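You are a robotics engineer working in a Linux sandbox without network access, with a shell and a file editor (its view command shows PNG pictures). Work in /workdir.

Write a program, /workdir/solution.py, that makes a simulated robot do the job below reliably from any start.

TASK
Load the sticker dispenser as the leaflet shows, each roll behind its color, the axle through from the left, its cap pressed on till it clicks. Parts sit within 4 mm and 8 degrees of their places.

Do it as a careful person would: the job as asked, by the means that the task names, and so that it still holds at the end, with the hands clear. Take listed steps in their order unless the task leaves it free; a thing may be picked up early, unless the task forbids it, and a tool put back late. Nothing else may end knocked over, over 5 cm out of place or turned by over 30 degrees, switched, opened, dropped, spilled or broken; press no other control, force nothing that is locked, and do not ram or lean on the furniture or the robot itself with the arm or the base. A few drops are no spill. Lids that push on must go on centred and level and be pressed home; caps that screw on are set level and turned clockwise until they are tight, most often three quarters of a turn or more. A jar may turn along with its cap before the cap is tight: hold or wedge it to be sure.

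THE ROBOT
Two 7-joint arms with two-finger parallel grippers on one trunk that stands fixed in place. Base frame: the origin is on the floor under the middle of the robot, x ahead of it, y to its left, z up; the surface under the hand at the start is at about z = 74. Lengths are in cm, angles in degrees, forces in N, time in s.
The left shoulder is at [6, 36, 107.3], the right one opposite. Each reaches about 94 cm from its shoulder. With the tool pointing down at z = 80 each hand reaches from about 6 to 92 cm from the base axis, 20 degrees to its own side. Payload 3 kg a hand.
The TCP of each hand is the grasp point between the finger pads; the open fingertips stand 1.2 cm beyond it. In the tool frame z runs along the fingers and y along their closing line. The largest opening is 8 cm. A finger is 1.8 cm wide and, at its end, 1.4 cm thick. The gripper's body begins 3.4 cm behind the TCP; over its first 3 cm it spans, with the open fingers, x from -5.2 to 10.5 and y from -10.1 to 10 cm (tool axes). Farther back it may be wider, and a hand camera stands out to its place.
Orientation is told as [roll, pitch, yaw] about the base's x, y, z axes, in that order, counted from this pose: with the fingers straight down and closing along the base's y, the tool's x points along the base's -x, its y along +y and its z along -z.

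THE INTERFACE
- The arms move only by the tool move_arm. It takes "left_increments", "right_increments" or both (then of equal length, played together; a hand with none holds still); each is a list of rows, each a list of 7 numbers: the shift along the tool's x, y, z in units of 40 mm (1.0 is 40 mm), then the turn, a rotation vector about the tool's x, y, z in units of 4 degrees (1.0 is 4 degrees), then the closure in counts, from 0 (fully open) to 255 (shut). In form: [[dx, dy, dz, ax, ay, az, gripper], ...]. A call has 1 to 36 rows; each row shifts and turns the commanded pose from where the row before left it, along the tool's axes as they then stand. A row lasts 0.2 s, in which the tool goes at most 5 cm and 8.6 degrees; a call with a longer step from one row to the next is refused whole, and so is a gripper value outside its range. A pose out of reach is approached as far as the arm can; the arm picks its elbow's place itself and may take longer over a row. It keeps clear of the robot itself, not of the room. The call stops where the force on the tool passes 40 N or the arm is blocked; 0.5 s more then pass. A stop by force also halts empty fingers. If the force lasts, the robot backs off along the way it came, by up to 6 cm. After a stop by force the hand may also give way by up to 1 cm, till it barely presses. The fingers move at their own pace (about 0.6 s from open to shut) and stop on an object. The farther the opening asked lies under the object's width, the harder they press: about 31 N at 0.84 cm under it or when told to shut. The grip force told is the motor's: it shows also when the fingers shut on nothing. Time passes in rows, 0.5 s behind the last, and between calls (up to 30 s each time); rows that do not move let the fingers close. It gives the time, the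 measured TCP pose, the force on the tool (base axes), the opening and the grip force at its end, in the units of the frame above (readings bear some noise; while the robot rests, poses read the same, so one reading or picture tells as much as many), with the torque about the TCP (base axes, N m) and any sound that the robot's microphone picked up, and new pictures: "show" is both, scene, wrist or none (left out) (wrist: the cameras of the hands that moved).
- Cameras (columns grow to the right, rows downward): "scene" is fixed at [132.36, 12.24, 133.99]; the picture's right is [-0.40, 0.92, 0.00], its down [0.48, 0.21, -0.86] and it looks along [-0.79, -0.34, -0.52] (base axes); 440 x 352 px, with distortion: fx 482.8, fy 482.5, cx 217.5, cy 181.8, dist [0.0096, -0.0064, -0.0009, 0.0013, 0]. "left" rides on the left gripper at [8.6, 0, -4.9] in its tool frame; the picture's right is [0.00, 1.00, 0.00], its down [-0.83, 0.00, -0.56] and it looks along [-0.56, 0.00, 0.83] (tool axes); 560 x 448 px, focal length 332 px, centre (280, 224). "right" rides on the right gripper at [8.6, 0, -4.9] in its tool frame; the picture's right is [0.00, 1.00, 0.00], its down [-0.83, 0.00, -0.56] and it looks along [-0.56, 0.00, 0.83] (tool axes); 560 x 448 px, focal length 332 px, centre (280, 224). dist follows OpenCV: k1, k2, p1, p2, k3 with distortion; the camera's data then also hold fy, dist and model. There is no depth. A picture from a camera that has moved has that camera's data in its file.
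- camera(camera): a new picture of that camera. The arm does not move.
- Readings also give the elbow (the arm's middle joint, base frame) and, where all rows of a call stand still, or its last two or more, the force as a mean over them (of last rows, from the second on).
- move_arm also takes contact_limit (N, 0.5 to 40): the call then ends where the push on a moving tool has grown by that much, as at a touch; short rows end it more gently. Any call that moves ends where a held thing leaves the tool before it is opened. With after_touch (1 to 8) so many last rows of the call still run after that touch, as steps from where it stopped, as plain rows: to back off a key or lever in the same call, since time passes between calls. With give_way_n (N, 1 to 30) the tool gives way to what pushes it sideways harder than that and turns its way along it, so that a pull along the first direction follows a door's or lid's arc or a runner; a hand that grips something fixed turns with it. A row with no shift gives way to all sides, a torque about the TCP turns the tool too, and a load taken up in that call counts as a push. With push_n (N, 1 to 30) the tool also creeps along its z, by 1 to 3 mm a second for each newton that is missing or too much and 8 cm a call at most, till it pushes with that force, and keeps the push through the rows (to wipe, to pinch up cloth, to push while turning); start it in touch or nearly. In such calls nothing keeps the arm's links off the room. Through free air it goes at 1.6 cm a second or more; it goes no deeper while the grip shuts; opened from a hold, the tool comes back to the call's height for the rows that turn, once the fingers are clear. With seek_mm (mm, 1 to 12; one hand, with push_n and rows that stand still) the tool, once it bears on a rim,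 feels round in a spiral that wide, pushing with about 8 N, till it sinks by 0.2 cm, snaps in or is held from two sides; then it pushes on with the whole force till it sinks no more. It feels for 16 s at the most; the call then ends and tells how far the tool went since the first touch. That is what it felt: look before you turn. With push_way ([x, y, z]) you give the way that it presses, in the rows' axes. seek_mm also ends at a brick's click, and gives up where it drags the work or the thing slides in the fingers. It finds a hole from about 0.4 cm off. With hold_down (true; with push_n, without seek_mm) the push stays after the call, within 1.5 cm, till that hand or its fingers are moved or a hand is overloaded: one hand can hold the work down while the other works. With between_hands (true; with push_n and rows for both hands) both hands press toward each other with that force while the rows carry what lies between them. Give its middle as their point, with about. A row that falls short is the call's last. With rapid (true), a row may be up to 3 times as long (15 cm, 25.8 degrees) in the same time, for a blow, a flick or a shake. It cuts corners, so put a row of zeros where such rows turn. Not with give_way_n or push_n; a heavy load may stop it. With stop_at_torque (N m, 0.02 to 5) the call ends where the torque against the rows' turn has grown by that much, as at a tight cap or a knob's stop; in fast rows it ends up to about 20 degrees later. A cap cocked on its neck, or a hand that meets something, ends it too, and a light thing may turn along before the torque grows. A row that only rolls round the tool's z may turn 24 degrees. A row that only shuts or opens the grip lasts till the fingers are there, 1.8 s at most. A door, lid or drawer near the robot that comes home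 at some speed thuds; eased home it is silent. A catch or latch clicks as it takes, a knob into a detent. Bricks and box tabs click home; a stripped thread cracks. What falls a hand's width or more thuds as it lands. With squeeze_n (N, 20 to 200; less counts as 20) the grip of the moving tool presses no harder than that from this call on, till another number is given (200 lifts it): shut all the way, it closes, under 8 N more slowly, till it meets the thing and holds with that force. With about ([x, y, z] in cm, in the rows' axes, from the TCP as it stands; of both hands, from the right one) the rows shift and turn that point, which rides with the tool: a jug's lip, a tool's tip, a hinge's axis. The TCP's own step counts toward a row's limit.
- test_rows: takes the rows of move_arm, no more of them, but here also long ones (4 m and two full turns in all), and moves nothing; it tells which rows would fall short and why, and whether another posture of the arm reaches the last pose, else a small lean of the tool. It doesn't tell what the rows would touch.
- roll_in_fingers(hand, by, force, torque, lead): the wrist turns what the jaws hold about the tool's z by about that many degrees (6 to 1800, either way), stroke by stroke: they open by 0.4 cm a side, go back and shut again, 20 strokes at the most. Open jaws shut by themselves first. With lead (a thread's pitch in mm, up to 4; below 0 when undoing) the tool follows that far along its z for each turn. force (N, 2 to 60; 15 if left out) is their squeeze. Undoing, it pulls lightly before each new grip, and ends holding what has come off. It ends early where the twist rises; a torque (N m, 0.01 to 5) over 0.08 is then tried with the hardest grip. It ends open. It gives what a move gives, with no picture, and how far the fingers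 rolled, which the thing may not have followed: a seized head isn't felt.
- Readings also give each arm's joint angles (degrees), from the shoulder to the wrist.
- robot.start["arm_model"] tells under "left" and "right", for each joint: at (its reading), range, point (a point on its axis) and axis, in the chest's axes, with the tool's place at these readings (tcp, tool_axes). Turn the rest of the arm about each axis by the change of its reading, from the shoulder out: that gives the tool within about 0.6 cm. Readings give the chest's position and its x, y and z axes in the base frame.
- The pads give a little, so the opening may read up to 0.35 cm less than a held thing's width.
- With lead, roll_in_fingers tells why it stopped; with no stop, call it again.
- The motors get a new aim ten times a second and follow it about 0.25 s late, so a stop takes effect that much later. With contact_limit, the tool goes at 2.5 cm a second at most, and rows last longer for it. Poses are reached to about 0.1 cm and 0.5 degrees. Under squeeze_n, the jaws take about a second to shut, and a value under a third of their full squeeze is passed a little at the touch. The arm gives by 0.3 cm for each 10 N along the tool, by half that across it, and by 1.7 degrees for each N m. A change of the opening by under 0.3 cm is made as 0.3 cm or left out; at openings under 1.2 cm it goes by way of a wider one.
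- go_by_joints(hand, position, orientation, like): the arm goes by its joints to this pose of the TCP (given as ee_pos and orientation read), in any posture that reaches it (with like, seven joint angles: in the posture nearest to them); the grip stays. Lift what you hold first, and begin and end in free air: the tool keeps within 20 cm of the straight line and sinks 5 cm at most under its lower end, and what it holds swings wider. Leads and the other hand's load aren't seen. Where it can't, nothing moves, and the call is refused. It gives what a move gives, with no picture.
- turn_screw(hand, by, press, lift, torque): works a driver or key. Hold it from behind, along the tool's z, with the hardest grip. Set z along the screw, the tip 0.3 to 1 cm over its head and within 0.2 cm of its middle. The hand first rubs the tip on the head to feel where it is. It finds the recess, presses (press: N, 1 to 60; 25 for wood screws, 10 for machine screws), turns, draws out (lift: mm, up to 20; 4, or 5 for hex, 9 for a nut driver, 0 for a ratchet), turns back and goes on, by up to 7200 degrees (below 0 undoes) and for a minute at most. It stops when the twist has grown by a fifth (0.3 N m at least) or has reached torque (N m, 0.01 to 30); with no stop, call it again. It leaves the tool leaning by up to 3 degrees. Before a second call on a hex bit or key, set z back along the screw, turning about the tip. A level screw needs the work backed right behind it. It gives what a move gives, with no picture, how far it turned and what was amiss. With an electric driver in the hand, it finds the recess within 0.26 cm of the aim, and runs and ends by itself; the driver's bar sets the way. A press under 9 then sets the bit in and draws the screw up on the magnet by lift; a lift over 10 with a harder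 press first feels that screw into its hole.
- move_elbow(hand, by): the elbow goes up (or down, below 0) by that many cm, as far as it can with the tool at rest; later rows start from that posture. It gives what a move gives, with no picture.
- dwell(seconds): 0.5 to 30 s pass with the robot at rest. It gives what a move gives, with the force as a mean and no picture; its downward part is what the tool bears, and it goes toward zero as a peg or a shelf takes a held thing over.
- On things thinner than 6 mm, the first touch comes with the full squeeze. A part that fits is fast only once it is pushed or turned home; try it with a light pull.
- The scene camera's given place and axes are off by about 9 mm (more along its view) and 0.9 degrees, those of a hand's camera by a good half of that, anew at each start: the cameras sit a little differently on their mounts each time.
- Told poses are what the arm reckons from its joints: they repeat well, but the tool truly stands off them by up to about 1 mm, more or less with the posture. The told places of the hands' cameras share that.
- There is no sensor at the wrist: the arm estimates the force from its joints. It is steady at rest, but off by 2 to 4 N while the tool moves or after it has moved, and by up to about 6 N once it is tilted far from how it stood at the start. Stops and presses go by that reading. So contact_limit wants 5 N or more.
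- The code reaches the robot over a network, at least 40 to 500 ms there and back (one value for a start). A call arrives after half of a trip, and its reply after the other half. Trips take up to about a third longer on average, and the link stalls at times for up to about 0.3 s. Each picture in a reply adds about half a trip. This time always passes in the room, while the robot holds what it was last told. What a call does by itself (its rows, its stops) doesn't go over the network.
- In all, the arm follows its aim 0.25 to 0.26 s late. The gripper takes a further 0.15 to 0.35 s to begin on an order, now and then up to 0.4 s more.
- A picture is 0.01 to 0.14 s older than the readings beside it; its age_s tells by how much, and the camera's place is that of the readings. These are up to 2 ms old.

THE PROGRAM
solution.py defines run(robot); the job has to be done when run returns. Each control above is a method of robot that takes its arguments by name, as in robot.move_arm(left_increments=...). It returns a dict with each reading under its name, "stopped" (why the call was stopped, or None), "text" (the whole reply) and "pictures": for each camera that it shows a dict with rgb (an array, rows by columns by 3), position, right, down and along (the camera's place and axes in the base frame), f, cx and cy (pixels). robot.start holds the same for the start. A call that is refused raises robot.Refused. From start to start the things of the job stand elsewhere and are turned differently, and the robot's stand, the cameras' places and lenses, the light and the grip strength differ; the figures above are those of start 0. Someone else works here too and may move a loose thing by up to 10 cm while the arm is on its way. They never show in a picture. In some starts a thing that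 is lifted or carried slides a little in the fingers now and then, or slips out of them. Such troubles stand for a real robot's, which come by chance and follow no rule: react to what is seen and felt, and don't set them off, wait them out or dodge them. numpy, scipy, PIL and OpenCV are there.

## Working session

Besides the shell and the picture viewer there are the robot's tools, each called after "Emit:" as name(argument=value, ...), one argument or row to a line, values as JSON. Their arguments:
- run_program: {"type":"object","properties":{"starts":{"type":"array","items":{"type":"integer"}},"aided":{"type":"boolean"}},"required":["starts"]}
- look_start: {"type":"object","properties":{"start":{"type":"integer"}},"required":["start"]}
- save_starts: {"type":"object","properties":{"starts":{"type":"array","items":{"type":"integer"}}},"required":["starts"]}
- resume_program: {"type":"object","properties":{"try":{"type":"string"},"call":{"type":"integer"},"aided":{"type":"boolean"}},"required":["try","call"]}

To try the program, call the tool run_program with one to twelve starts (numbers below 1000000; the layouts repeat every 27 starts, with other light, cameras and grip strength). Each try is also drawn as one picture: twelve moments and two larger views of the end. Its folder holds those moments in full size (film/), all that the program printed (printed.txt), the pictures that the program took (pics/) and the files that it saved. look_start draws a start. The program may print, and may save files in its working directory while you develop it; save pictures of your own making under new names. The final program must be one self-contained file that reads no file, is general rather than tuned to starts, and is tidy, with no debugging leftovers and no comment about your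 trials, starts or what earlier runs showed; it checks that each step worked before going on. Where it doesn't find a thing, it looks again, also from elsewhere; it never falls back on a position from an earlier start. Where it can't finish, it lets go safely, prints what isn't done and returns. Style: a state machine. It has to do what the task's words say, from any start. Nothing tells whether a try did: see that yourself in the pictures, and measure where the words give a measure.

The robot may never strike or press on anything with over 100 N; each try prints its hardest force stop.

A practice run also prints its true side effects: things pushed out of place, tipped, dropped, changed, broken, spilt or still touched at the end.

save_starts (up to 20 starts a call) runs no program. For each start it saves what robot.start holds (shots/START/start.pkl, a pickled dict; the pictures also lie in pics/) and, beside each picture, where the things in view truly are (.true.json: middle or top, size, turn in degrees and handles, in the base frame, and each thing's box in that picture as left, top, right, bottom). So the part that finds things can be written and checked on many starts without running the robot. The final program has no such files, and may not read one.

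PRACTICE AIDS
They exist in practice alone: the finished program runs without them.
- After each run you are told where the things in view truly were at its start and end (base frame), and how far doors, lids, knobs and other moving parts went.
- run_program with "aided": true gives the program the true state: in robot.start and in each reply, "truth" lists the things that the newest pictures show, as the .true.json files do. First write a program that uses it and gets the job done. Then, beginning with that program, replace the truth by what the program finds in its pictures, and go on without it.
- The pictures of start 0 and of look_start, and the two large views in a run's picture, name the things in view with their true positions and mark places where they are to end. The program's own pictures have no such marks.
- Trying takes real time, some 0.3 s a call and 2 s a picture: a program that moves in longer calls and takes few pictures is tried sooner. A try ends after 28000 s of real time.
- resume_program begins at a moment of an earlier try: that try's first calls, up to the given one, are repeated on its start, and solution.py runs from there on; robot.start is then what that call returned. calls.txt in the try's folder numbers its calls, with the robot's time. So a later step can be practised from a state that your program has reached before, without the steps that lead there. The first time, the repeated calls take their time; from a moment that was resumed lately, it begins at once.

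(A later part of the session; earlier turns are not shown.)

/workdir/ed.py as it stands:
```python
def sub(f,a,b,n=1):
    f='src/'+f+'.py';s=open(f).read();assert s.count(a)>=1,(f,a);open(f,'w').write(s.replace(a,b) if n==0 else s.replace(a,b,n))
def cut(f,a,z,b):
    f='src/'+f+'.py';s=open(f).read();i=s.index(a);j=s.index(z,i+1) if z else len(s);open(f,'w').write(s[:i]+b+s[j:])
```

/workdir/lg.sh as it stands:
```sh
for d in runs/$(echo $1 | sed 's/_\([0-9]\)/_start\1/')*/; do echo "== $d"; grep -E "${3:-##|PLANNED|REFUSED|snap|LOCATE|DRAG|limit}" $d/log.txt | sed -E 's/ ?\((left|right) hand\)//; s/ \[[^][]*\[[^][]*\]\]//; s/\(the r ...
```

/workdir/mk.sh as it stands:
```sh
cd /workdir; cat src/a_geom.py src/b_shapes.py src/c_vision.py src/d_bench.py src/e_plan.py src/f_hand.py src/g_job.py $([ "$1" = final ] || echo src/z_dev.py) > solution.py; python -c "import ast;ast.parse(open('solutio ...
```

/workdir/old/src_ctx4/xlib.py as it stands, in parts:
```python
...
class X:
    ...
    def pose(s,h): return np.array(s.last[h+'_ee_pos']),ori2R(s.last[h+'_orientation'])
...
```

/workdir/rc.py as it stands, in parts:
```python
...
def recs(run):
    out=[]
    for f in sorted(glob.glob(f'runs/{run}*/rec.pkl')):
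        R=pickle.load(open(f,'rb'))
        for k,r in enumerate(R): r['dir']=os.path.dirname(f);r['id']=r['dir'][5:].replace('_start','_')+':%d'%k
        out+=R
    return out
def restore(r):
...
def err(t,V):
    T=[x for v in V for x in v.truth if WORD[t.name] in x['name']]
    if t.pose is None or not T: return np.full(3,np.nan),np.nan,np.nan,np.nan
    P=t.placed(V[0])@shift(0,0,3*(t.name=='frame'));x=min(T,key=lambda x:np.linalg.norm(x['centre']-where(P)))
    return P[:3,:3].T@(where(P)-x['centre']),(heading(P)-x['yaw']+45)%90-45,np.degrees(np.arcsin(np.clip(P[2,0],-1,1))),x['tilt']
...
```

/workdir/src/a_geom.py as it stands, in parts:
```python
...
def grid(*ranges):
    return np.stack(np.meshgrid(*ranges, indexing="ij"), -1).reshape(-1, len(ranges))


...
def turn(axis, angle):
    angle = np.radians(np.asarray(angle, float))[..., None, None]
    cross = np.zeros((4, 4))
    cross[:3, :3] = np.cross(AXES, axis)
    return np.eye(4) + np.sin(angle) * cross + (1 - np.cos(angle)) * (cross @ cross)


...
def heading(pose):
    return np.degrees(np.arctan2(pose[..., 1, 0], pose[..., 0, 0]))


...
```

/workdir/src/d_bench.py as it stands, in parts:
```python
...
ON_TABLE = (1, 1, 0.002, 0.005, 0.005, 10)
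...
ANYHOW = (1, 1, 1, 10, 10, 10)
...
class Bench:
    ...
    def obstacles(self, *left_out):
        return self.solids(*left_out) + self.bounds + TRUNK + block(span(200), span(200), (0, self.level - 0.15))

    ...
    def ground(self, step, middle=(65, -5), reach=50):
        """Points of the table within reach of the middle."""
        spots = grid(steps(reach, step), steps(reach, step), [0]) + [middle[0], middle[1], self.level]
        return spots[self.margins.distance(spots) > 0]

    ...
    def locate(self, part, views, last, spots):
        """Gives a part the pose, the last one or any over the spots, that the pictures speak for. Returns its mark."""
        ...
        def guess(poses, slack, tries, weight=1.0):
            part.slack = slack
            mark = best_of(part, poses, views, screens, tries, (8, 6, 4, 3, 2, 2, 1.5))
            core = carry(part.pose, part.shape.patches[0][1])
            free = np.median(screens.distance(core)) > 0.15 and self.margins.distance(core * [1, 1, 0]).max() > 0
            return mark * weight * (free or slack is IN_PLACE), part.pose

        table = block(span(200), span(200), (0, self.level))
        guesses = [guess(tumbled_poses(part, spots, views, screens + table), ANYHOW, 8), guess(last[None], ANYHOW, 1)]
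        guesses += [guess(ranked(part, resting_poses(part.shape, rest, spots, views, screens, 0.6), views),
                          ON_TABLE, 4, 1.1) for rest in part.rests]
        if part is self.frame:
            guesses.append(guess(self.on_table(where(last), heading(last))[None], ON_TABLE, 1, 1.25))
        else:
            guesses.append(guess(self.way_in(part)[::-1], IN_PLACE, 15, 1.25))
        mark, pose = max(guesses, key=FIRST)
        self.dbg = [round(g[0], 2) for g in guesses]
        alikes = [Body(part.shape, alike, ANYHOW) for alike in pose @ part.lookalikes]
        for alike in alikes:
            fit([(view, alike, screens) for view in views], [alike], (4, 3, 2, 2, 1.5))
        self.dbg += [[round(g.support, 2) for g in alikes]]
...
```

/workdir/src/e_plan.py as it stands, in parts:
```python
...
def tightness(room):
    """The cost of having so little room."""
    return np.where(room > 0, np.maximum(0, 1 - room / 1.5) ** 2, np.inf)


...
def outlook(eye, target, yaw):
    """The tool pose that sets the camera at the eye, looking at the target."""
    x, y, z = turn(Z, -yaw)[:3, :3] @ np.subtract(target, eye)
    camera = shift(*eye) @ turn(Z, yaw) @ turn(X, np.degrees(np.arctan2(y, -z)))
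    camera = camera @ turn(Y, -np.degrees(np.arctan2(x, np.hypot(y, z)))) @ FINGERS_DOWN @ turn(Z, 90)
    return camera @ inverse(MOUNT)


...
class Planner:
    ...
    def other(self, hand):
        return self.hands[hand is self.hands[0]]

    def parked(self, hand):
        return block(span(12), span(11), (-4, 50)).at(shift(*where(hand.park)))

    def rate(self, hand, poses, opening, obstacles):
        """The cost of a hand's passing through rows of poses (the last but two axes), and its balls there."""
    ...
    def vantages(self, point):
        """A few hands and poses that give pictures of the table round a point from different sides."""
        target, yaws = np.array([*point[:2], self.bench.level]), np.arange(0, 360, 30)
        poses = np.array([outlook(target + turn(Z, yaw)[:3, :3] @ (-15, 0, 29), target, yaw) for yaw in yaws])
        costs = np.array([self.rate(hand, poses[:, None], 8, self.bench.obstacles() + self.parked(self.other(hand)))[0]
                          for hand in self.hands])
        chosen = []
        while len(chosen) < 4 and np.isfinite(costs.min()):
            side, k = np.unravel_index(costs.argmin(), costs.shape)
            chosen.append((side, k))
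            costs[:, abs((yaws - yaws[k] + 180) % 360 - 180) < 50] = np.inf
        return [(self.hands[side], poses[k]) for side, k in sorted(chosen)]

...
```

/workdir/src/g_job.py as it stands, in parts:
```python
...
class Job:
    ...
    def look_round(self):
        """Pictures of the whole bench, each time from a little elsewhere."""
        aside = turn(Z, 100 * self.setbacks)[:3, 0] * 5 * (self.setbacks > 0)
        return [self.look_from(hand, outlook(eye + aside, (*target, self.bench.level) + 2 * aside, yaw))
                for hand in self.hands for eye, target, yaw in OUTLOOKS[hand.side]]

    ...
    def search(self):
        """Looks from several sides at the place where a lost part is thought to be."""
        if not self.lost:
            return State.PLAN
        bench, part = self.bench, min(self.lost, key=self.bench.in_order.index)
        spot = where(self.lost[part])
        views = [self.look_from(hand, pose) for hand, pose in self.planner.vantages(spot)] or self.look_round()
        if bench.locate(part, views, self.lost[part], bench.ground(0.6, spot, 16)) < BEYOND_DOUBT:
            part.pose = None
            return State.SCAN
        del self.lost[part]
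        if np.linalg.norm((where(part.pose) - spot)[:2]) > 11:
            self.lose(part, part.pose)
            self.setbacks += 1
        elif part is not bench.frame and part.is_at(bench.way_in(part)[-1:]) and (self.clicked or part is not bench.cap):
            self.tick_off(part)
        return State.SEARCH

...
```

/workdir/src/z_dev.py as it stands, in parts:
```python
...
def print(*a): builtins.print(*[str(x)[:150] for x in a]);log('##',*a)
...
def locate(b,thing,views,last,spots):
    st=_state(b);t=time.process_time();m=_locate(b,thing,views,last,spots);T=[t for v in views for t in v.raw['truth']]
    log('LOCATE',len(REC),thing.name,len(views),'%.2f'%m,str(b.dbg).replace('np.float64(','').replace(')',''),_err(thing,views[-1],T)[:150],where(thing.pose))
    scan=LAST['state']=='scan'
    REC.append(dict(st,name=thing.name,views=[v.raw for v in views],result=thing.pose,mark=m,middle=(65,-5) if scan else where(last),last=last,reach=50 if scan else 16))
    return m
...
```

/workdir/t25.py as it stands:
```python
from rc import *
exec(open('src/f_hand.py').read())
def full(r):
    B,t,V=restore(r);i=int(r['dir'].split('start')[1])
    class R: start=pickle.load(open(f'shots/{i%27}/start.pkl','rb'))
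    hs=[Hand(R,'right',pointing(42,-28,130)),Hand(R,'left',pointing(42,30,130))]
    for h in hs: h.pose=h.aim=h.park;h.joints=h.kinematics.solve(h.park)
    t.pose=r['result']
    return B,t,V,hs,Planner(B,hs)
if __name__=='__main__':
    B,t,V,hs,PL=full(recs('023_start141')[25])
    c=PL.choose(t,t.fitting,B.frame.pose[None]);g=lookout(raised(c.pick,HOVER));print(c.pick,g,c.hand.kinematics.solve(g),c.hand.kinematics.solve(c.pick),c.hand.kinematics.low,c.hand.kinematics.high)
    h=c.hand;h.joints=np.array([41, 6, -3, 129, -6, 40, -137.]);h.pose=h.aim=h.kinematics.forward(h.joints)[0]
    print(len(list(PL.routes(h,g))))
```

```bash
cd /workdir && export OMP_NUM_THREADS=1; (python t11.py $(seq 100 113) > /tmp/a1 2>&1 & python t11.py $(seq 114 126) > /tmp/a2 2>&1; wait); cat /tmp/a1 /tmp/a2 | cut -c1-150
```

```text
100 5+2s 6.2 [ 66 -19] -7 -> [42 -2] -90 r9:2.0 r4:0.0 r4:0.0 l0:0.1 l0:0.2 l0:0.0 l3:1.7 Tl[ 54 -18] r1:0.9 l0:0.2
101 7+3s 4.1 [ 55 -28] 31 -> [ 42 -10] -90 l0:1.0 r4:0.0 r4:0.0 l0:0.0 l0:0.1 l0:0.0 l3:1.4 Tl[ 57 -27] r1:0.6 l0:0.1
102 5+2s 2.5 [ 58 -20] 75 -> [ 58 -18] 165 r0:0.1 r0:0.0 r0:0.0 l0:0.0 l0:0.0 l1:0.0 r0:1.2 Tl[51  0] l1:0.5 r0:0.2
103 3+2s 7.0 [ 60 -24] 93 -> [38 -6] 105 r0:1.2 r0:0.0 r0:0.0 l1:0.1 l1:0.0 l1:0.3 r1:1.3 Tr[ 60 -21] l2:1.8 r0:0.1
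104 5+3s 2.7 [ 62 -20] -153 -> [ 58 -16] -15 r3:0.0 r4:0.0 r0:0.0 l0:0.0 l1:0.0 l1:0.0 l0:0.7 Tl[39 -3] r1:0.8 l0:0.2
105 6+2s 3.0 [ 56 -27] 87 -> [ 52 -24] 165 r0:0.2 r4:0.0 r4:0.0 l0:0.3 l1:0.0 l1:0.0 r1:1.1 Tr[36 -6] l1:0.4 r0:0.2
106 6+2s 3.4 [ 63 -20] -162 -> [48  0] 90 r0:0.0 r0:0.0 r0:0.0 l1:0.0 r0:0.4 l1:0.1 r1:0.4 Tr[ 63 -21] l0:0.7 l3:0.3
107 2+2s 4.2 [81  5] -16 -> [60  4] -90 l1:1.0 l0:0.0 l0:0.0 r1:0.0 r1:0.0 r1:0.0 l1:0.6 Tl[ 69 -12] r1:0.6 r3:0.2
108 5+2s 5.2 [ 56 -26] 179 -> [46 -6] 90 r0:0.3 r0:0.0 r0:0.0 l1:0.0 l1:0.6 l1:0.0 r1:0.6 Tl[ 57 -24] l1:0.8 r1:1.6
109 6+2s 0.9 [ 61 -15] -8 -> [ 61 -15] -8 stay r0:0.0 r0:0.1 l0:0.0 r1:0.0 l0:0.0 l1:1.9 Tl[45  0] r1:1.7 l0:0.2
110 4+3s 2.3 [ 60 -23] -7 -> [ 54 -20] -15 r0:0.0 r0:0.0 r0:0.0 l0:0.0 l0:0.0 l1:0.0 l0:0.8 Tl[42 -3] r0:0.7 r3:0.2
111 5+2s 4.8 [ 63 -25] -168 -> [ 56 -22] -30 r3:0.0 r0:0.0 r0:0.0 l0:0.0 l0:0.0 l1:0.8 l3:2.0 Tl[39 -6] r1:0.6 r0:0.2
112 4+2s 5.8 [ 55 -35] -20 -> [ 46 -12] 90 r0:0.4 r0:0.0 r0:0.0 l1:0.0 l1:0.7 l1:0.1 r0:1.0 Tr[ 57 -30] l0:0.6 r1:1.5
113 5+2s 6.2 [ 62 -21] -113 -> [44 -2] 90 r9:1.0 r0:0.0 r1:0.8 l1:0.2 r0:0.0 l1:0.7 r1:1.3 Tr[ 66 -21] l0:1.0 l3:0.2
114 6+2s 4.6 [ 63 -24] 26 -> [44 -6] 90 r0:0.1 r0:0.0 r0:0.0 l1:0.0 l1:0.7 l1:0.1 r1:0.7 Tr[ 63 -24] l0:0.9 l3:0.2
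115 5+2s 2.5 [ 54 -23] 175 -> [ 54 -22] 165 r0:0.0 r4:0.0 r4:0.0 l1:0.1 l0:0.0 l0:0.0 r1:0.9 Tl[39 -6] l1:0.6 r0:0.2
116 5+3s 1.9 [ 56 -16] -92 -> [ 58 -18] -15 r3:0.0 r0:0.0 r0:0.0 l1:0.0 l0:0.0 l1:0.0 l1:0.7 Tl[36 -3] r1:0.9 l3:0.1
117 5+2s 7.5 [ 75 -26] -92 -> [38 -6] -90 r3:0.4 r4:0.0 r4:0.0 l0:0.0 l0:0.0 l0:0.0 l3:2.5 Tr[ 60 -27] r1:1.1 r5:1.6
118 4+3s 2.6 [ 65 -10] 101 -> [ 60 -12] -15 r0:0.0 l0:0.0 r0:0.0 l0:0.0 r0:0.0 l0:0.0 l1:1.6 Tl[36  3] r1:0.6 r0:0.2
119 4+2s 8.5 [ 70 -18] 4 -> [ 68 -16] -45 r0:0.0 r1:0.8 r3:1.4 l0:0.0 r1:0.0 r0:0.0 l3:4.5 Tl[60  6] r2:1.0 r0:0.1
120 4+2s 6.0 [ 78 -20] -13 -> [42 -2] 90 r9:1.1 r1:1.0 r0:0.0 l1:0.0 r0:0.0 l1:0.8 r1:1.0 Tr[ 63 -21] l0:1.0 r0:0.2
121 7+3s 1.6 [ 58 -15] -2 -> [ 54 -18] -15 r0:0.0 r0:0.0 r0:0.0 l1:0.0 l1:0.0 l0:0.0 l1:0.6 Tl[42  0] r1:0.6 l0:0.2
122 5+3s 2.2 [ 60 -22] 15 -> [ 56 -18] -15 r0:0.0 r0:0.0 r0:0.0 l0:0.0 l0:0.0 l0:0.0 l0:0.8 Tl[45  0] r1:0.7 l0:0.2
123 5+3s 2.4 [ 58 -23] -110 -> [ 54 -22] -30 r3:0.0 r0:0.0 r0:0.0 l0:0.0 l1:0.0 l0:0.0 l0:1.2 Tl[36 -3] r1:0.6 l0:0.2
124 7+3s 2.3 [ 63 -17] -65 -> [ 58 -20] -15 r0:0.0 r0:0.0 r0:0.0 l0:0.0 l0:0.0 l1:0.0 l1:0.9 Tl[42  0] r1:1.0 l3:0.3
125 2+2s 5.5 [78 -5] 43 -> [46 -8] -60 r0:0.0 l0:0.0 l0:0.0 r1:0.1 r0:0.0 r0:0.5 l3:2.2 Tr[75 -6] r0:0.6 l0:0.2
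126 3+2s 7.5 [ 69 -12] -143 -> [42  4] -90 r3:0.0 l1:0.8 l3:1.4 l0:0.0 r1:0.0 r1:0.1 l3:2.1 Tl[ 69 -12] r2:1.1 l0:0.2
```

Emit:
run_program(
  starts=[171,172,173,174,175,176],
  aided=true,
)

```text
start 171: the program ran to its end; ended at 849 s after 547 calls; force stops 0; side effects: sticker roll on the floor; picture: runs/030_start171/film.png
truly, at the start (base frame, cm): dispenser frame middle [75.2, -26.0, 77.0], turned -92.0 degrees; green sticker roll middle [33.3, -21.4, 77.7], turned -34.0 degrees; yellow sticker roll middle [45.3, -21.1, 77.7], turned -34.0 degrees; red sticker roll middle [39.3, -21.2, 77.7], turned -33.0 degrees; spacer plate middle [78.4, -12.5, 78.3], turned -179.0 degrees; spacer plate middle [73.9, -12.6, 78.3], turned -179.0 degrees; dispenser axle middle [61.1, -12.2, 76.3], turned -89.0 degrees; guide bar middle [87.1, -8.5, 74.7], turned -19.0 degrees; axle cap middle [46.4, -12.7, 75.0], turned -44.0 degrees; leaflet middle [64.8, -46.9, 87.3], turned -179.0 degrees
truly, at the end (base frame, cm): dispenser frame middle [38.1, -6.1, 77.0], turned -90.0 degrees; yellow sticker roll middle [45.3, -21.1, 77.7], turned -34.0 degrees; red sticker roll middle [39.3, -21.2, 77.7], turned -33.0 degrees; spacer plate middle [39.5, -4.1, 78.9], turned -90.0 degrees; spacer plate middle [39.5, -8.1, 78.9], turned 90.0 degrees; dispenser axle middle [61.1, -12.2, 76.3], turned -89.0 degrees; guide bar middle [87.1, -8.5, 74.7], turned -19.0 degrees; axle cap middle [46.4, -12.7, 75.0], turned -44.0 degrees
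Setback in CARRY: dropped
Setback in CARRY: dropped
Setback in DRAG: there is no way to take the green roll
Not in place: green roll, yellow roll, red roll, axle, cap, guide bar

start 172: the program ran to its end; ended at 710 s after 460 calls; force stops 0; side effects: none; picture: runs/030_start172/film.png
truly, at the start (base frame, cm): dispenser frame middle [65.1, -11.0, 77.0], turned 101.0 degrees; green sticker roll middle [33.6, -11.2, 77.7], turned -30.0 degrees; yellow sticker roll middle [45.6, -10.2, 77.7], turned -30.0 degrees; red sticker roll middle [39.6, -10.7, 77.7], turned -29.0 degrees; spacer plate middle [78.0, 0.8, 78.3], turned -175.0 degrees; spacer plate middle [73.5, 0.4, 78.3], turned -175.0 degrees; dispenser axle middle [60.7, -0.2, 76.3], turned -85.0 degrees; guide bar middle [46.2, 9.4, 74.7], turned -40.0 degrees; axle cap middle [39.0, 1.3, 75.0], turned 88.0 degrees; leaflet middle [62.8, -33.1, 87.3], turned -173.0 degrees
truly, at the end (base frame, cm): dispenser frame middle [60.2, -12.0, 77.0], turned -15.0 degrees; green sticker roll middle [56.7, -9.7, 78.4], turned 75.0 degrees; yellow sticker roll middle [60.5, -10.6, 78.3], turned 75.0 degrees; red sticker roll middle [64.6, -11.7, 78.3], turned -105.0 degrees; spacer plate middle [62.5, -11.1, 78.9], turned 165.0 degrees; spacer plate middle [58.7, -10.1, 78.9], turned 165.0 degrees; dispenser axle middle [60.7, -0.2, 76.3], turned -85.0 degrees; guide bar middle [46.2, 9.4, 74.7], turned -40.0 degrees; axle cap middle [39.0, 1.3, 75.0], turned 88.0 degrees
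Setback in CARRY: dropped
Setback in CARRY: dropped
Setback in CARRY: dropped
Setback in CARRY: dropped
Setback in CARRY: dropped
Not in place: axle, cap, guide bar

start 173: the program ran to its end; ended at 348 s after 233 calls; force stops 2, the hardest at 44 N; side effects: none; picture: runs/030_start173/film.png
truly, at the start (base frame, cm): dispenser frame middle [70.8, -18.8, 77.0], turned 4.0 degrees; green sticker roll middle [41.7, -13.0, 77.7], turned -34.0 degrees; yellow sticker roll middle [53.7, -12.7, 77.7], turned -34.0 degrees; red sticker roll middle [47.7, -12.9, 77.7], turned -33.0 degrees; spacer plate middle [86.7, -4.0, 78.3], turned -179.0 degrees; spacer plate middle [82.2, -4.1, 78.3], turned -179.0 degrees; dispenser axle middle [69.4, -3.8, 76.3], turned -89.0 degrees; guide bar middle [43.6, -1.7, 74.7], turned -176.0 degrees; axle cap middle [63.9, 4.9, 75.0], turned 70.0 degrees; leaflet middle [65.5, -38.8, 87.3], turned 179.0 degrees
truly, at the end (base frame, cm): dispenser frame middle [68.0, -15.9, 77.0], turned -45.0 degrees; green sticker roll middle [41.7, -13.0, 77.7], turned -34.0 degrees; yellow sticker roll middle [53.7, -12.7, 77.7], turned -34.0 degrees; red sticker roll middle [47.7, -12.9, 77.7], turned -33.0 degrees; spacer plate middle [67.6, -13.5, 78.9], turned 135.0 degrees; spacer plate middle [82.1, -7.7, 78.3], turned -179.0 degrees; dispenser axle middle [69.4, -3.8, 76.3], turned -89.0 degrees; guide bar middle [43.6, -1.7, 74.7], turned -176.0 degrees; axle cap middle [63.9, 4.9, 75.0], turned 70.0 degrees
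Setback in CARRY: dropped
Setback in APPROACH: the right plate is not where it should be
Setback in APPROACH: the right plate is not where it should be
Setback in DRAG: stopped in row 11 (right hand): the force on the tool passed its limit at 44 N (the readings are from after the stop); the commanded 
Setback in APPROACH: the right plate is not where it should be
Setback in APPROACH: the right plate is not where it should be
Setback in GRASP: stopped in row 1 (right hand): the force on the tool passed its limit at 40 N (the readings are from after the stop); the commanded 
Setback in GRASP: the right hand met something on its way
Not in place: right plate, green roll, yellow roll, red roll, axle, cap, guide bar

start 174: the program ran to its end; ended at 767 s after 510 calls; force stops 0; side effects: sticker roll on the floor; picture: runs/030_start174/film.png
truly, at the start (base frame, cm): dispenser frame middle [78.5, -20.3, 77.0], turned -13.0 degrees; green sticker roll middle [37.6, -16.7, 77.7], turned -32.0 degrees; yellow sticker roll middle [49.6, -16.1, 77.7], turned -32.0 degrees; red sticker roll middle [43.6, -16.4, 77.7], turned -31.0 degrees; spacer plate middle [82.3, -6.3, 78.3], turned -177.0 degrees; spacer plate middle [77.9, -6.6, 78.3], turned -177.0 degrees; dispenser axle middle [65.0, -6.7, 76.3], turned -87.0 degrees; guide bar middle [56.7, 3.2, 74.7], turned 72.0 degrees; axle cap middle [58.9, -17.5, 75.0], turned -151.0 degrees; leaflet middle [64.8, -41.0, 87.3], turned -176.0 degrees
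truly, at the end (base frame, cm): dispenser frame middle [41.9, -1.9, 77.0], turned 90.0 degrees; green sticker roll middle [-11.5, -55.0, 2.8], turned 40.0 degrees; yellow sticker roll middle [49.6, -16.1, 77.7], turned -32.0 degrees; red sticker roll middle [43.6, -16.4, 77.7], turned -31.0 degrees; spacer plate middle [40.4, -3.9, 78.9], turned 90.0 degrees; spacer plate middle [40.4, 0.1, 78.9], turned 90.0 degrees; dispenser axle middle [65.0, -6.7, 76.3], turned -87.0 degrees; guide bar middle [56.7, 3.2, 74.7], turned 72.0 degrees; axle cap middle [58.9, -17.5, 75.0], turned -151.0 degrees
Setback in CARRY: dropped
Not in place: green roll, yellow roll, red roll, axle, cap, guide bar

start 175: the program ran to its end; ended at 725 s after 469 calls; force stops 0; side effects: none; picture: runs/030_start175/film.png
truly, at the start (base frame, cm): dispenser frame middle [59.0, -15.1, 77.0], turned -2.0 degrees; green sticker roll middle [28.9, -13.5, 77.7], turned -33.0 degrees; yellow sticker roll middle [40.9, -13.1, 77.7], turned -33.0 degrees; red sticker roll middle [34.9, -13.3, 77.7], turned -32.0 degrees; spacer plate middle [73.8, -3.9, 78.3], turned -178.0 degrees; spacer plate middle [69.3, -4.1, 78.3], turned -178.0 degrees; dispenser axle middle [56.5, -3.9, 76.3], turned -88.0 degrees; guide bar middle [69.6, 6.2, 74.7], turned -160.0 degrees; axle cap middle [49.2, 6.2, 75.0], turned -59.0 degrees; leaflet middle [62.3, -38.5, 87.3], turned -178.0 degrees
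truly, at the end (base frame, cm): dispenser frame middle [54.0, -18.0, 77.0], turned -15.0 degrees; green sticker roll middle [50.4, -15.6, 78.4], turned 75.0 degrees; yellow sticker roll middle [54.4, -16.7, 78.4], turned 75.0 degrees; red sticker roll middle [58.2, -17.7, 78.3], turned -105.0 degrees; spacer plate middle [52.5, -16.1, 78.9], turned -15.0 degrees; spacer plate middle [56.3, -17.2, 78.9], turned -15.0 degrees; dispenser axle middle [56.5, -3.9, 76.3], turned -88.0 degrees; guide bar middle [69.6, 6.2, 74.7], turned -160.0 degrees; axle cap middle [49.2, 6.2, 75.0], turned -59.0 degrees
Setback in APPROACH: the frame is not where it should be
Setback in CARRY: dropped
Setback in CARRY: dropped
Setback in VERIFY: the right plate is not where it should be
Setback in CARRY: dropped
Setback in CARRY: dropped
Setback in CARRY: dropped
Not in place: axle, cap, guide bar

start 176: the program ran to its end; ended at 1019 s after 582 calls; force stops 0; side effects: sticker roll on the floor; picture: runs/030_start176/film.png
truly, at the start (base frame, cm): dispenser frame middle [61.1, -22.1, 77.0], turned 15.0 degrees; green sticker roll middle [31.2, -15.6, 77.7], turned -36.0 degrees; yellow sticker roll middle [43.2, -15.9, 77.7], turned -36.0 degrees; red sticker roll middle [37.2, -15.8, 77.7], turned -35.0 degrees; spacer plate middle [76.6, -8.6, 78.3], turned 179.0 degrees; spacer plate middle [72.1, -8.5, 78.3], turned 179.0 degrees; dispenser axle middle [59.4, -7.6, 76.3], turned -91.0 degrees; guide bar middle [35.0, -6.1, 74.7], turned -32.0 degrees; axle cap middle [44.0, -2.4, 75.0], turned 106.0 degrees; leaflet middle [55.8, -41.7, 87.3], turned 177.0 degrees
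truly, at the end (base frame, cm): dispenser frame middle [56.2, -18.1, 77.0], turned -15.0 degrees; green sticker roll middle [52.7, -15.7, 78.4], turned 75.0 degrees; red sticker roll middle [37.2, -15.8, 77.7], turned -35.0 degrees; spacer plate middle [58.5, -17.3, 78.9], turned 165.0 degrees; spacer plate middle [54.6, -16.3, 78.9], turned -15.0 degrees; dispenser axle middle [59.4, -7.6, 76.3], turned -91.0 degrees; guide bar middle [35.0, -6.1, 74.7], turned -32.0 degrees; axle cap middle [44.0, -2.4, 75.0], turned 106.0 degrees
Setback in CARRY: dropped
Setback in CARRY: dropped
Setback in CARRY: dropped
Not in place: yellow roll, red roll, axle, cap, guide bar
```

```bash
cd /workdir && for s in 171 172 174 175 176; do sh lg.sh 030_$s 110 'DROP.*roll|PLANNED.*roll|LOCATE.*roll' | awk '/^LOCATE/{n++; if(n>2)next} !/^LOCATE/{n=0} {print}' | sed -E 's/err.*tilt//'; done; sh lg.sh 030_173 140 '##|PLANNED|LOCATE|DRAG|TRACK' | tail -n +4
```

```text
== runs/030_start171/
PLANNED green roll left 0 [ 33.33 -21.39 78.35] -> [38.08 -6.01 74. ] -90 0s
## DROP green roll 0.17 [ 35.14 -18.47 89.78]
LOCATE 19 green roll 4 0.15  0.0/90 [34. -3.16 76.8 ]
LOCATE 20 green roll 6 0.44  47.5/90 [ 97.98 -21.26 77.48]
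== runs/030_start172/
PLANNED green roll left 1 [ 33.68 -11.33 78.35] -> [ 60.35 -12.11 74. ] -15 0s
## DROP green roll 0 [ 33.8 -11.37 86.41]
LOCATE 24 green roll 4 0.52  -90.0/180 [ 27.34 -10.54 75.25]
PLANNED green roll left turn[0] 0 [ 27.34 -10.54 76. ] -> [63. 9. 74.] 90 0s
PLANNED green roll left 0 [63.82 9.04 77.45] -> [ 60.35 -12.11 74. ] -15 0s
PLANNED yellow roll left 0 [ 45.67 -10.23 78.35] -> [ 60.36 -12.13 74. ] -15 0s
## DROP yellow roll 0 [ 45.76 -10.27 84.99]
LOCATE 33 yellow roll 4 0.60  0.0/90 [ 45.75 -10.18 77.7 ]
PLANNED yellow roll left 1 [ 45.75 -10.18 78.35] -> [ 60.36 -12.13 74. ] -15 0s
PLANNED red roll left 0 [ 39.66 -10.78 78.35] -> [ 60.14 -11.87 74. ] -15 0s
## DROP red roll 0 [ 39.54 -10.64 83.56]
LOCATE 40 red roll 4 0.52  0.0/90 [ 39.59 -10.73 77.7 ]
PLANNED red roll left 0 [ 39.59 -10.73 78.35] -> [ 60.14 -11.87 74. ] -15 0s
== runs/030_start174/
PLANNED green roll left 1 [ 37.52 -16.74 78.35] -> [41.85 -1.94 74. ] 90 0s
## DROP green roll 0.05 [ 37.78 -16.22 90.13]
LOCATE 13 green roll 4 0.15  3.6/90 [46.23 -5.16 76.56]
LOCATE 14 green roll 6 0.16  -5.5/90 [46.5 -5.69 77.84]
== runs/030_start175/
PLANNED green roll left 0 [ 28.87 -13.5 78.35] -> [ 54.14 -18.02 74. ] -15 0s
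## DROP green roll 0 [ 29.09 -13.6 83.62]
LOCATE 27 green roll 4 0.55  0.0/91 [ 29.13 -13.45 77.7 ]
PLANNED green roll left 0 [ 29.13 -13.45 78.35] -> [ 54.14 -18.02 74. ] -15 0s
PLANNED yellow roll left 0 [ 40.87 -13.02 78.35] -> [ 54.18 -18.04 73.99] -15 0s
## DROP yellow roll 0.07 [ 42.04 -13.6 90.25]
LOCATE 34 yellow roll 4 0.61  -39.7/50 [ 46.41 -12.68 76.93]
PLANNED yellow roll right turn[0] 0 [ 45.85 -12.52 77.41] -> [39. 0. 74.] 90 0s
PLANNED yellow roll right 0 [39.88 -0. 77.45] -> [ 54.18 -18.04 73.99] -15 0s
PLANNED red roll left 0 [ 34.88 -13.29 78.35] -> [ 54.06 -17.98 73.99] -15 0s
## DROP red roll 0 [ 35.09 -13.37 84.33]
LOCATE 43 red roll 4 0.52  0.0/90 [ 34.9 -13.3 77.7]
PLANNED red roll left 0 [ 34.9 -13.3 78.35] -> [ 54.06 -17.98 73.99] -15 0s
== runs/030_start176/
PLANNED green roll left 0 [ 31.2 -15.71 78.35] -> [ 56.17 -18.1 74. ] -15 0s
PLANNED yellow roll left 1 [ 43.2 -15.92 78.35] -> [ 56.25 -18.2 74. ] -15 0s
## DROP yellow roll 0.14 [ 45.21 -16.36 89.94]
LOCATE 22 yellow roll 4 0.20  13.5/90 [57.12 -8.37 75.96]
LOCATE 23 yellow roll 6 0.18  0.0/90 [ 56.07 -22.61 77.7 ]
TRACK 1 veri frame 0.53 moved [ 0.01 0.05 -0. ] [0. 0. 0.1] err [ 0.08 -0.02 -0. ] yaw 0.1 tilt -0.0/0 
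PLANNED left plate right 5 [82.33 -4.2 80.8 ] -> [ 68.05 -15.97 74. ] -45 0s
TRACK 2 appr left plate 0.41 moved [-0.08 0.06 0. ] [-0. 0. -0.7] err [ 0.05 -0.04 0. ] yaw -0.0 tilt -0.0/0 
## DROP left plate 0 [82.25 -4.14 89.74]
## CARRY: dropped
LOCATE 3 left plate 2 0.46 err [-0.89 -0.12 0.07] yaw 0.4 tilt -18.3/4 [82.81 -4.26 78.69]
PLANNED left plate right turn[] 0 [85.89 -4.11 80.29] -> [75. 6. 74.] 90 1s
TRACK 4 appr left plate 0.39 moved [-0.11 -0.03 0. ] [ 0. -0. -0.2] err [ 0.01 -0.12 0. ] yaw 0.1 tilt 0.0/0 
LOCATE 5 left plate 4 0.63 err [-0.02 -0. 0. ] yaw 0.2 tilt 0.0/0 [75. 6.08 77.7 ]
PLANNED left plate left 4 [75. 6.08 80.2 ] -> [ 68.05 -15.97 74. ] -45 0s
TRACK 6 appr left plate 0.53 moved [-0.09 0.06 -0. ] [-0. -0. 0.] err [-0.11 0.05 -0. ] yaw 0.2 tilt 0.0/0 
TRACK 8 carr frame 0.47 moved [-0.13 0.15 -0. ] [ 0. -0. 0.3] err [-0.04 0.13 -0. ] yaw 0.3 tilt -0.0/0 
TRACK 9 veri frame 0.46 moved [ 0.01 0.01 -0. ] [ 0. -0. -0.1] err [-0.03 0.15 -0. ] yaw 0.3 tilt -0.0/0 
TRACK 10 veri left plate 0.56 moved [0.09 0.03 0.02] [-0.1 -0.1 0. ] err [0. 0.14 0.01] yaw 0.4 tilt 0.1/0 
PLANNED right plate right turn[] 0 [82.03 -4.39 81.06] -> [75. 6. 74.] 90 0s
TRACK 11 appr right plate 0.12 moved [0. 0. 0.] [0. 0. 0.] err [-0.89 -0.12 0.07] yaw 0.4 tilt -18.3/4 
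## APPROACH: the right plate is not where it should be
LOCATE 12 right plate 1 0.70 err [1.52 0.56 0.21] yaw 0.3 tilt 28.3/4 [83.09 -4.44 79.49]
PLANNED right plate left turn[] 0 [81.34 -4.7 80.79] -> [78. 6. 74.] -90 1s
TRACK 13 appr right plate 0.14 moved [-0. 0. 0.] [-0. -0. 0.] err [1.52 0.56 0.21] yaw 0.3 tilt 28.3/4 
## APPROACH: the right plate is not where it should be
LOCATE 14 right plate 1 0.52 err [-1.47 0.35 0.89] yaw 0.1 tilt -27.7/4 [83.53 -3.38 78.51]
DRAG
## DRAG: stopped in row 11: the force on the tool passed its limit at 44 N 
LOCATE 15 right plate 1 0.61 err [ 1.42 -0.68 0.91] yaw 0.1 tilt 26.6/4 [83.56 -3.27 78.31]
PLANNED right plate right turn[] 0 [82.49 -3.94 80.47] -> [57. 0. 74.] 180 0s
TRACK 16 appr right plate 0.08 moved [-0. 0. 0.] [-0. -0. -0.] err [ 1.42 -0.68 0.91] yaw 0.1 tilt 26.6/4 
## APPROACH: the right plate is not where it should be
LOCATE 17 right plate 1 0.70 err [1.37 0.5 0.23] yaw 0.2 tilt 26.4/4 [83.02 -4.44 79.35]
PLANNED right plate right turn[] 0 [81.91 -4.66 81.58] -> [75. 6. 74.] 90 0s
TRACK 18 appr right plate 0.08 moved [ 0. -0. -0.] [-0. 0. 0.] err [1.37 0.5 0.23] yaw 0.2 tilt 26.4/4 
## APPROACH: the right plate is not where it should be
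LOCATE 19 right plate 1 0.62 err [-1.55 -0.85 -1.84] yaw 0.7 tilt -29.1/4 [83.93 -2.57 77.95]
PLANNED right plate right 2 [82.87 -3.71 79.91] -> [ 68.08 -15.77 74. ] -45 0s
TRACK 20 appr right plate 0.18 moved [-0.06 0.51 0.22] [-1.5 -1.2 2.4] err [-1.66 -0.22 -1.59] yaw 3.8 tilt -29.1/4 
## GRASP: stopped in row 1: the force on the tool passed its limit at 40 N 
LOCATE 21 right plate 6 0.63 err [ 0.02 0.06 -0.12] yaw 0.2 tilt -5.3/12 [82.09 -8.04 78.17]
PLANNED right plate right 0 [81.88 -8.53 80.61] -> [ 68.08 -15.77 74. ] -45 0s
TRACK 22 appr right plate 0.32 moved [-0.05 -0.12 -0.03] [ 0. 0. -0.2] err [-0.03 -0.05 -0.15] yaw 0.1 tilt -5.3/12 
## GRASP: the right hand met something on its way
LOCATE 23 right plate 2 0.52 err [ 0.03 -0.04 0.02] yaw -0.1 tilt -4.8/7 [82.07 -7.67 78.32]
## Not in place: right plate, green roll, yellow roll, red roll, axle, cap, guide bar
```

```bash
cd /workdir && cat > q.py <<'E'
from ed import *
sub('d_bench','''                          ON_TABLE, 4, 1.1) for rest in part.rests]
''','''                          ON_TABLE, 4, 1.1) for rest in part.rests]
        guesses += [guess(pose[None], ANYHOW, 1) for _, pose in guesses[2:]]
''')
cut('e_plan','        target, yaws = np.array([*point[:2]','        chosen = []','''        target = np.array([*point[:2], self.bench.level])
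        slants, yaws = grid((0, 1, 2), np.arange(0, 360, 22.5)).T
        poses = np.array([outlook(target + turn(Z, yaw)[:3, :3] @ (-15 - 7 * slant, 0, 29 - 2 * slant), target, yaw)
                          for slant, yaw in zip(slants, yaws)])
        costs = np.array([self.rate(hand, poses[:, None], 8, self.bench.obstacles() + self.parked(self.other(hand)))[0]
                          for hand in self.hands]) + 4 * slants
''')
sub('e_plan','''            costs[:, abs((yaws - yaws[k] + 180) % 360 - 180) < 50] = np.inf
''','''            costs += 20 * tightness((abs((yaws - yaws[k] + 180) % 360 - 180) - 30) / 40)
''')
sub('g_job','''for hand, pose in self.planner.vantages(spot)] or self.look_round()
''','''for hand, pose in self.planner.vantages(spot)]
        if len(views) < 3:
            views += self.look_round()
''')
E
python q.py; cat > q2.py <<'E'
from t25 import *
r=recs('030_start173')[12];B,t,V,hs,PL=full(r)
for p in [(83,-4),(88,-4),(92,-10),(60,-10),(35,-15),(28,-15),(30,0),(72,33),(65,-28)]:
    o=PL.vantages(np.array(p));print(p,[(h.side[0],round(float(heading(q@turn(Z,90))-90)),round(float(q[2,0]),1)) for h,q in o])
r=recs('030_start173')[3];B,t,V=restore(r);t.pose=None;print(B.locate(t,V,r['last'],B.ground(.6,r['middle'],16)),B.dbg,err(t,V))
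E
python q2.py | sed 's/np.float64//g'
```

```text
(83, -4) [('r', 23, 0.1), ('r', 90, -0.1), ('r', -22, -0.1), ('l', -67, -0.1)]
(88, -4) [('r', 0, -0.1), ('r', 68, -0.1), ('l', -67, -0.3)]
(92, -10) [('r', 0, -0.1), ('r', 68, -0.3), ('l', -67, -0.3)]
(60, -10) [('r', 0, 0.1), ('r', 90, 0.1), ('r', -180, 0.1), ('l', -90, 0.1)]
(35, -15) [('r', 90, 0.1), ('r', -180, 0.1), ('r', -22, 0.1), ('l', -90, 0.1)]
(28, -15) [('r', -202, 0.1), ('r', -158, 0.1), ('l', -112, 0.1)]
(30, 0) [('r', 0, 0.1), ('r', 90, 0.1), ('r', -180, 0.1), ('l', -90, 0.1)]
(72, 33) [('l', 0, 0.1), ('l', 90, 0.1), ('l', -180, 0.1), ('l', -90, 0.1)]
(65, -28) [('r', 0, 0.1), ('r', 45, 0.1), ('r', -202, 0.1), ('r', -90, 0.1)]
0.5235147880652431 [(0.46), (0.03), (0.3), (0.32), (0.11), (0.52), (0.52), (0.13), (0.1), [(0.71), (0.48), (0.64), (0.51)]] (array([-0.01,  0.06,  0.02]), (0.24118780878177404), (-4.52920589969628), 4)
```

```bash
cd /workdir && sed -i "s/^DROPS=.*/DROPS={'axle':1,'cap':.5,'guide bar':1};STOP=None/" src/z_dev.py && sh mk.sh && grep -n "^DROPS" solution.py
```

```text
1876:DROPS={'axle':1,'cap':.5,'guide bar':1};STOP=None
```

Emit:
run_program(
  starts=[177,178,179,180,181,182],
  aided=true,
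)

```text
start 177: the program ran to its end; ended at 1276 s after 812 calls; force stops 0; side effects: none; picture: runs/031_start177/film.png
truly, at the start (base frame, cm): dispenser frame middle [58.9, -23.0, 77.0], turned -109.0 degrees; green sticker roll middle [28.8, -16.5, 77.7], turned -38.0 degrees; yellow sticker roll middle [40.8, -17.2, 77.7], turned -38.0 degrees; red sticker roll middle [34.8, -16.9, 77.7], turned -37.0 degrees; spacer plate middle [74.4, -11.0, 78.3], turned 177.0 degrees; spacer plate middle [69.9, -10.7, 78.3], turned 177.0 degrees; dispenser axle middle [57.2, -9.4, 76.3], turned -93.0 degrees; guide bar middle [46.3, -5.6, 74.7], turned -88.0 degrees; axle cap middle [52.5, -3.1, 75.0], turned 57.0 degrees; leaflet middle [52.4, -44.2, 87.3], turned 178.0 degrees
truly, at the end (base frame, cm): dispenser frame middle [54.1, -22.0, 77.0], turned -15.0 degrees; green sticker roll middle [50.5, -19.7, 78.3], turned -105.0 degrees; yellow sticker roll middle [54.5, -20.7, 78.3], turned -105.0 degrees; red sticker roll middle [58.4, -21.7, 78.3], turned 75.0 degrees; spacer plate middle [52.5, -20.1, 78.9], turned -15.0 degrees; spacer plate middle [56.4, -21.2, 78.9], turned 165.0 degrees; dispenser axle middle [54.3, -20.6, 78.3], turned -105.0 degrees; guide bar middle [41.9, -2.6, 80.6], turned -90.0 degrees; axle cap middle [61.3, -22.5, 78.3], turned 75.0 degrees
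Setback in APPROACH: the frame is not where it should be
Setback in CARRY: dropped
Setback in APPROACH: the cap is not where it should be
Setback in CARRY: dropped
Setback in INSERT: the left hand met something on its way
Setback in INSERT: the left hand met something on its way
Not in place: guide bar

start 178: the program ran to its end; ended at 1153 s after 682 calls; force stops 0; side effects: none; picture: runs/031_start178/film.png
truly, at the start (base frame, cm): dispenser frame middle [63.6, -17.9, 77.0], turned -65.0 degrees; green sticker roll middle [32.6, -16.2, 77.7], turned -31.0 degrees; yellow sticker roll middle [44.6, -15.5, 77.7], turned -31.0 degrees; red sticker roll middle [38.6, -15.9, 77.7], turned -30.0 degrees; spacer plate middle [77.3, -5.4, 78.3], turned -176.0 degrees; spacer plate middle [72.8, -5.7, 78.3], turned -176.0 degrees; dispenser axle middle [60.0, -5.9, 76.3], turned -86.0 degrees; guide bar middle [61.5, 4.7, 74.7], turned -85.0 degrees; axle cap middle [51.2, 2.7, 75.0], turned 109.0 degrees; leaflet middle [61.2, -41.0, 87.3], turned -179.0 degrees
truly, at the end (base frame, cm): dispenser frame middle [58.1, -20.0, 77.0], turned -15.0 degrees; green sticker roll middle [54.5, -17.6, 78.3], turned -105.0 degrees; yellow sticker roll middle [58.6, -18.7, 78.4], turned 75.0 degrees; red sticker roll middle [62.3, -19.7, 78.4], turned -105.0 degrees; spacer plate middle [60.4, -19.1, 78.9], turned 165.0 degrees; spacer plate middle [56.5, -18.1, 78.9], turned 165.0 degrees; dispenser axle middle [58.2, -18.6, 78.3], turned -105.0 degrees; guide bar middle [61.5, 4.7, 74.7], turned -85.0 degrees; axle cap middle [25.3, 3.2, 75.1], turned -110.0 degrees
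Setback in CARRY: dropped
Setback in CARRY: dropped
Not in place: cap, guide bar

start 179: the program ran to its end; ended at 1182 s after 656 calls; force stops 0; side effects: none; picture: runs/031_start179/film.png
truly, at the start (base frame, cm): dispenser frame middle [78.8, -5.8, 77.0], turned 43.0 degrees; green sticker roll middle [52.5, -20.6, 77.7], turned 3.0 degrees; yellow sticker roll middle [61.9, -13.2, 77.7], turned 3.0 degrees; red sticker roll middle [57.2, -16.9, 77.7], turned 4.0 degrees; spacer plate middle [83.1, 13.6, 78.3], turned -142.0 degrees; spacer plate middle [79.6, 10.8, 78.3], turned -142.0 degrees; dispenser axle middle [69.2, 3.4, 76.3], turned -52.0 degrees; guide bar middle [54.7, 6.2, 74.7], turned -164.0 degrees; axle cap middle [55.2, -2.7, 75.0], turned 22.0 degrees; leaflet middle [86.2, -24.7, 87.3], turned -138.0 degrees
truly, at the end (base frame, cm): dispenser frame middle [46.5, -8.4, 77.0], turned -45.0 degrees; green sticker roll middle [44.6, -4.5, 78.3], turned -135.0 degrees; yellow sticker roll middle [47.6, -7.5, 78.4], turned 45.0 degrees; red sticker roll middle [50.3, -10.2, 78.3], turned -135.0 degrees; spacer plate middle [48.9, -8.8, 78.9], turned 135.0 degrees; spacer plate middle [46.0, -6.0, 78.9], turned 135.0 degrees; dispenser axle middle [47.4, -7.3, 78.3], turned -135.0 degrees; guide bar middle [44.1, -10.8, 77.3], turned -45.0 degrees; axle cap middle [52.5, -12.5, 78.3], turned 45.0 degrees
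Setback in APPROACH: the frame is not where it should be
Setback in CARRY: dropped
Setback in GRASP: stopped in row 6 (left hand): the held thing left the tool; the commanded pose is now the measured one
Setback in CARRY: dropped
Setback in CARRY: dropped
Setback in GRASP: stopped in row 5 (right hand): the held thing left the tool; the commanded pose is now the measured one
Setback in CARRY: dropped
Setback in GRASP: stopped in row 2 (left hand): the held thing left the tool; the commanded pose is now the measured one
Setback in GRASP: stopped in row 4 (right hand): the held thing left the tool; the commanded pose is now the measured one
The dispenser is loaded.

start 180: the program ran to its end; ended at 591 s after 409 calls; force stops 0; side effects: none; picture: runs/031_start180/film.png
truly, at the start (base frame, cm): dispenser frame middle [69.1, -12.5, 77.0], turned -143.0 degrees; green sticker roll middle [40.8, -10.5, 77.7], turned -30.0 degrees; yellow sticker roll middle [52.7, -9.4, 77.7], turned -30.0 degrees; red sticker roll middle [46.8, -10.0, 77.7], turned -29.0 degrees; spacer plate middle [85.1, 1.5, 78.3], turned -175.0 degrees; spacer plate middle [80.7, 1.1, 78.3], turned -175.0 degrees; dispenser axle middle [67.9, 0.6, 76.3], turned -85.0 degrees; guide bar middle [67.9, 12.2, 74.7], turned -102.0 degrees; axle cap middle [50.9, 2.4, 75.0], turned 99.0 degrees; leaflet middle [68.2, -33.6, 87.3], turned -176.0 degrees
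truly, at the end (base frame, cm): dispenser frame middle [42.2, 3.2, 77.0], turned -92.0 degrees; green sticker roll middle [43.8, 7.1, 78.3], turned -2.0 degrees; yellow sticker roll middle [43.7, 2.9, 78.3], turned -2.0 degrees; red sticker roll middle [43.5, -1.1, 78.4], turned 178.0 degrees; spacer plate middle [43.6, 1.1, 78.9], turned -92.0 degrees; spacer plate middle [43.7, 5.1, 78.9], turned 88.0 degrees; dispenser axle middle [43.6, 3.3, 78.3], turned -2.0 degrees; guide bar middle [38.8, 3.2, 77.3], turned -92.0 degrees; axle cap middle [43.4, -4.0, 78.3], turned 178.0 degrees
Setback in CARRY: dropped
Setback in INSERT: the axle does not go in
Setback in CARRY: dropped
The dispenser is loaded.

start 181: the simulator could not run this start; take another

start 182: the program ran to its end; ended at 1732 s after 904 calls; force stops 0; side effects: none; picture: runs/031_start182/film.png
truly, at the start (base frame, cm): dispenser frame middle [55.5, -28.2, 77.0], turned 31.0 degrees; green sticker roll middle [29.2, -24.0, 77.7], turned -35.0 degrees; yellow sticker roll middle [41.2, -24.1, 77.7], turned -35.0 degrees; red sticker roll middle [35.2, -24.0, 77.7], turned -34.0 degrees; spacer plate middle [74.5, -16.2, 78.3], turned 180.0 degrees; spacer plate middle [70.0, -16.2, 78.3], turned 180.0 degrees; dispenser axle middle [57.2, -15.5, 76.3], turned -90.0 degrees; guide bar middle [62.7, -4.4, 74.7], turned 37.0 degrees; axle cap middle [53.4, -8.9, 75.0], turned -57.0 degrees; leaflet middle [56.9, -50.1, 87.3], turned 177.0 degrees; cherry lip balm middle [100.3, -2.7, 80.6], turned 180.0 degrees; cherry lip balm middle [100.3, -8.7, 80.6], turned 180.0 degrees; apricot lip balm middle [100.2, -14.7, 80.6], turned 180.0 degrees
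truly, at the end (base frame, cm): dispenser frame middle [45.6, -0.6, 76.9], turned 85.0 degrees; green sticker roll middle [43.9, -4.2, 78.3], turned -51.0 degrees; yellow sticker roll middle [44.2, -0.2, 78.2], turned 179.0 degrees; red sticker roll middle [44.5, 3.7, 78.2], turned -3.0 degrees; spacer plate middle [44.0, -2.3, 78.9], turned 85.0 degrees; spacer plate middle [44.1, 1.6, 79.5], turned 86.0 degrees; dispenser axle middle [44.0, -2.6, 78.6], turned 177.0 degrees; guide bar middle [62.7, -4.4, 74.7], turned 37.0 degrees; axle cap middle [53.4, -8.9, 75.0], turned -57.0 degrees
Setback in APPROACH: the frame is not where it should be
Setback in CARRY: dropped
Setback in INSERT: the axle does not go in
Setback in INSERT: the axle does not go in
Setback in INSERT: the axle does not go in
Setback in CARRY: the frame is not where it should be
Setback in INSERT: the axle does not go in
Setback in INSERT: the axle does not go in
Setback in BACK_UP: the left hand met something on its way
Setback in VERIFY: the frame is not where it should be
Not in place: axle, cap, guide bar
```

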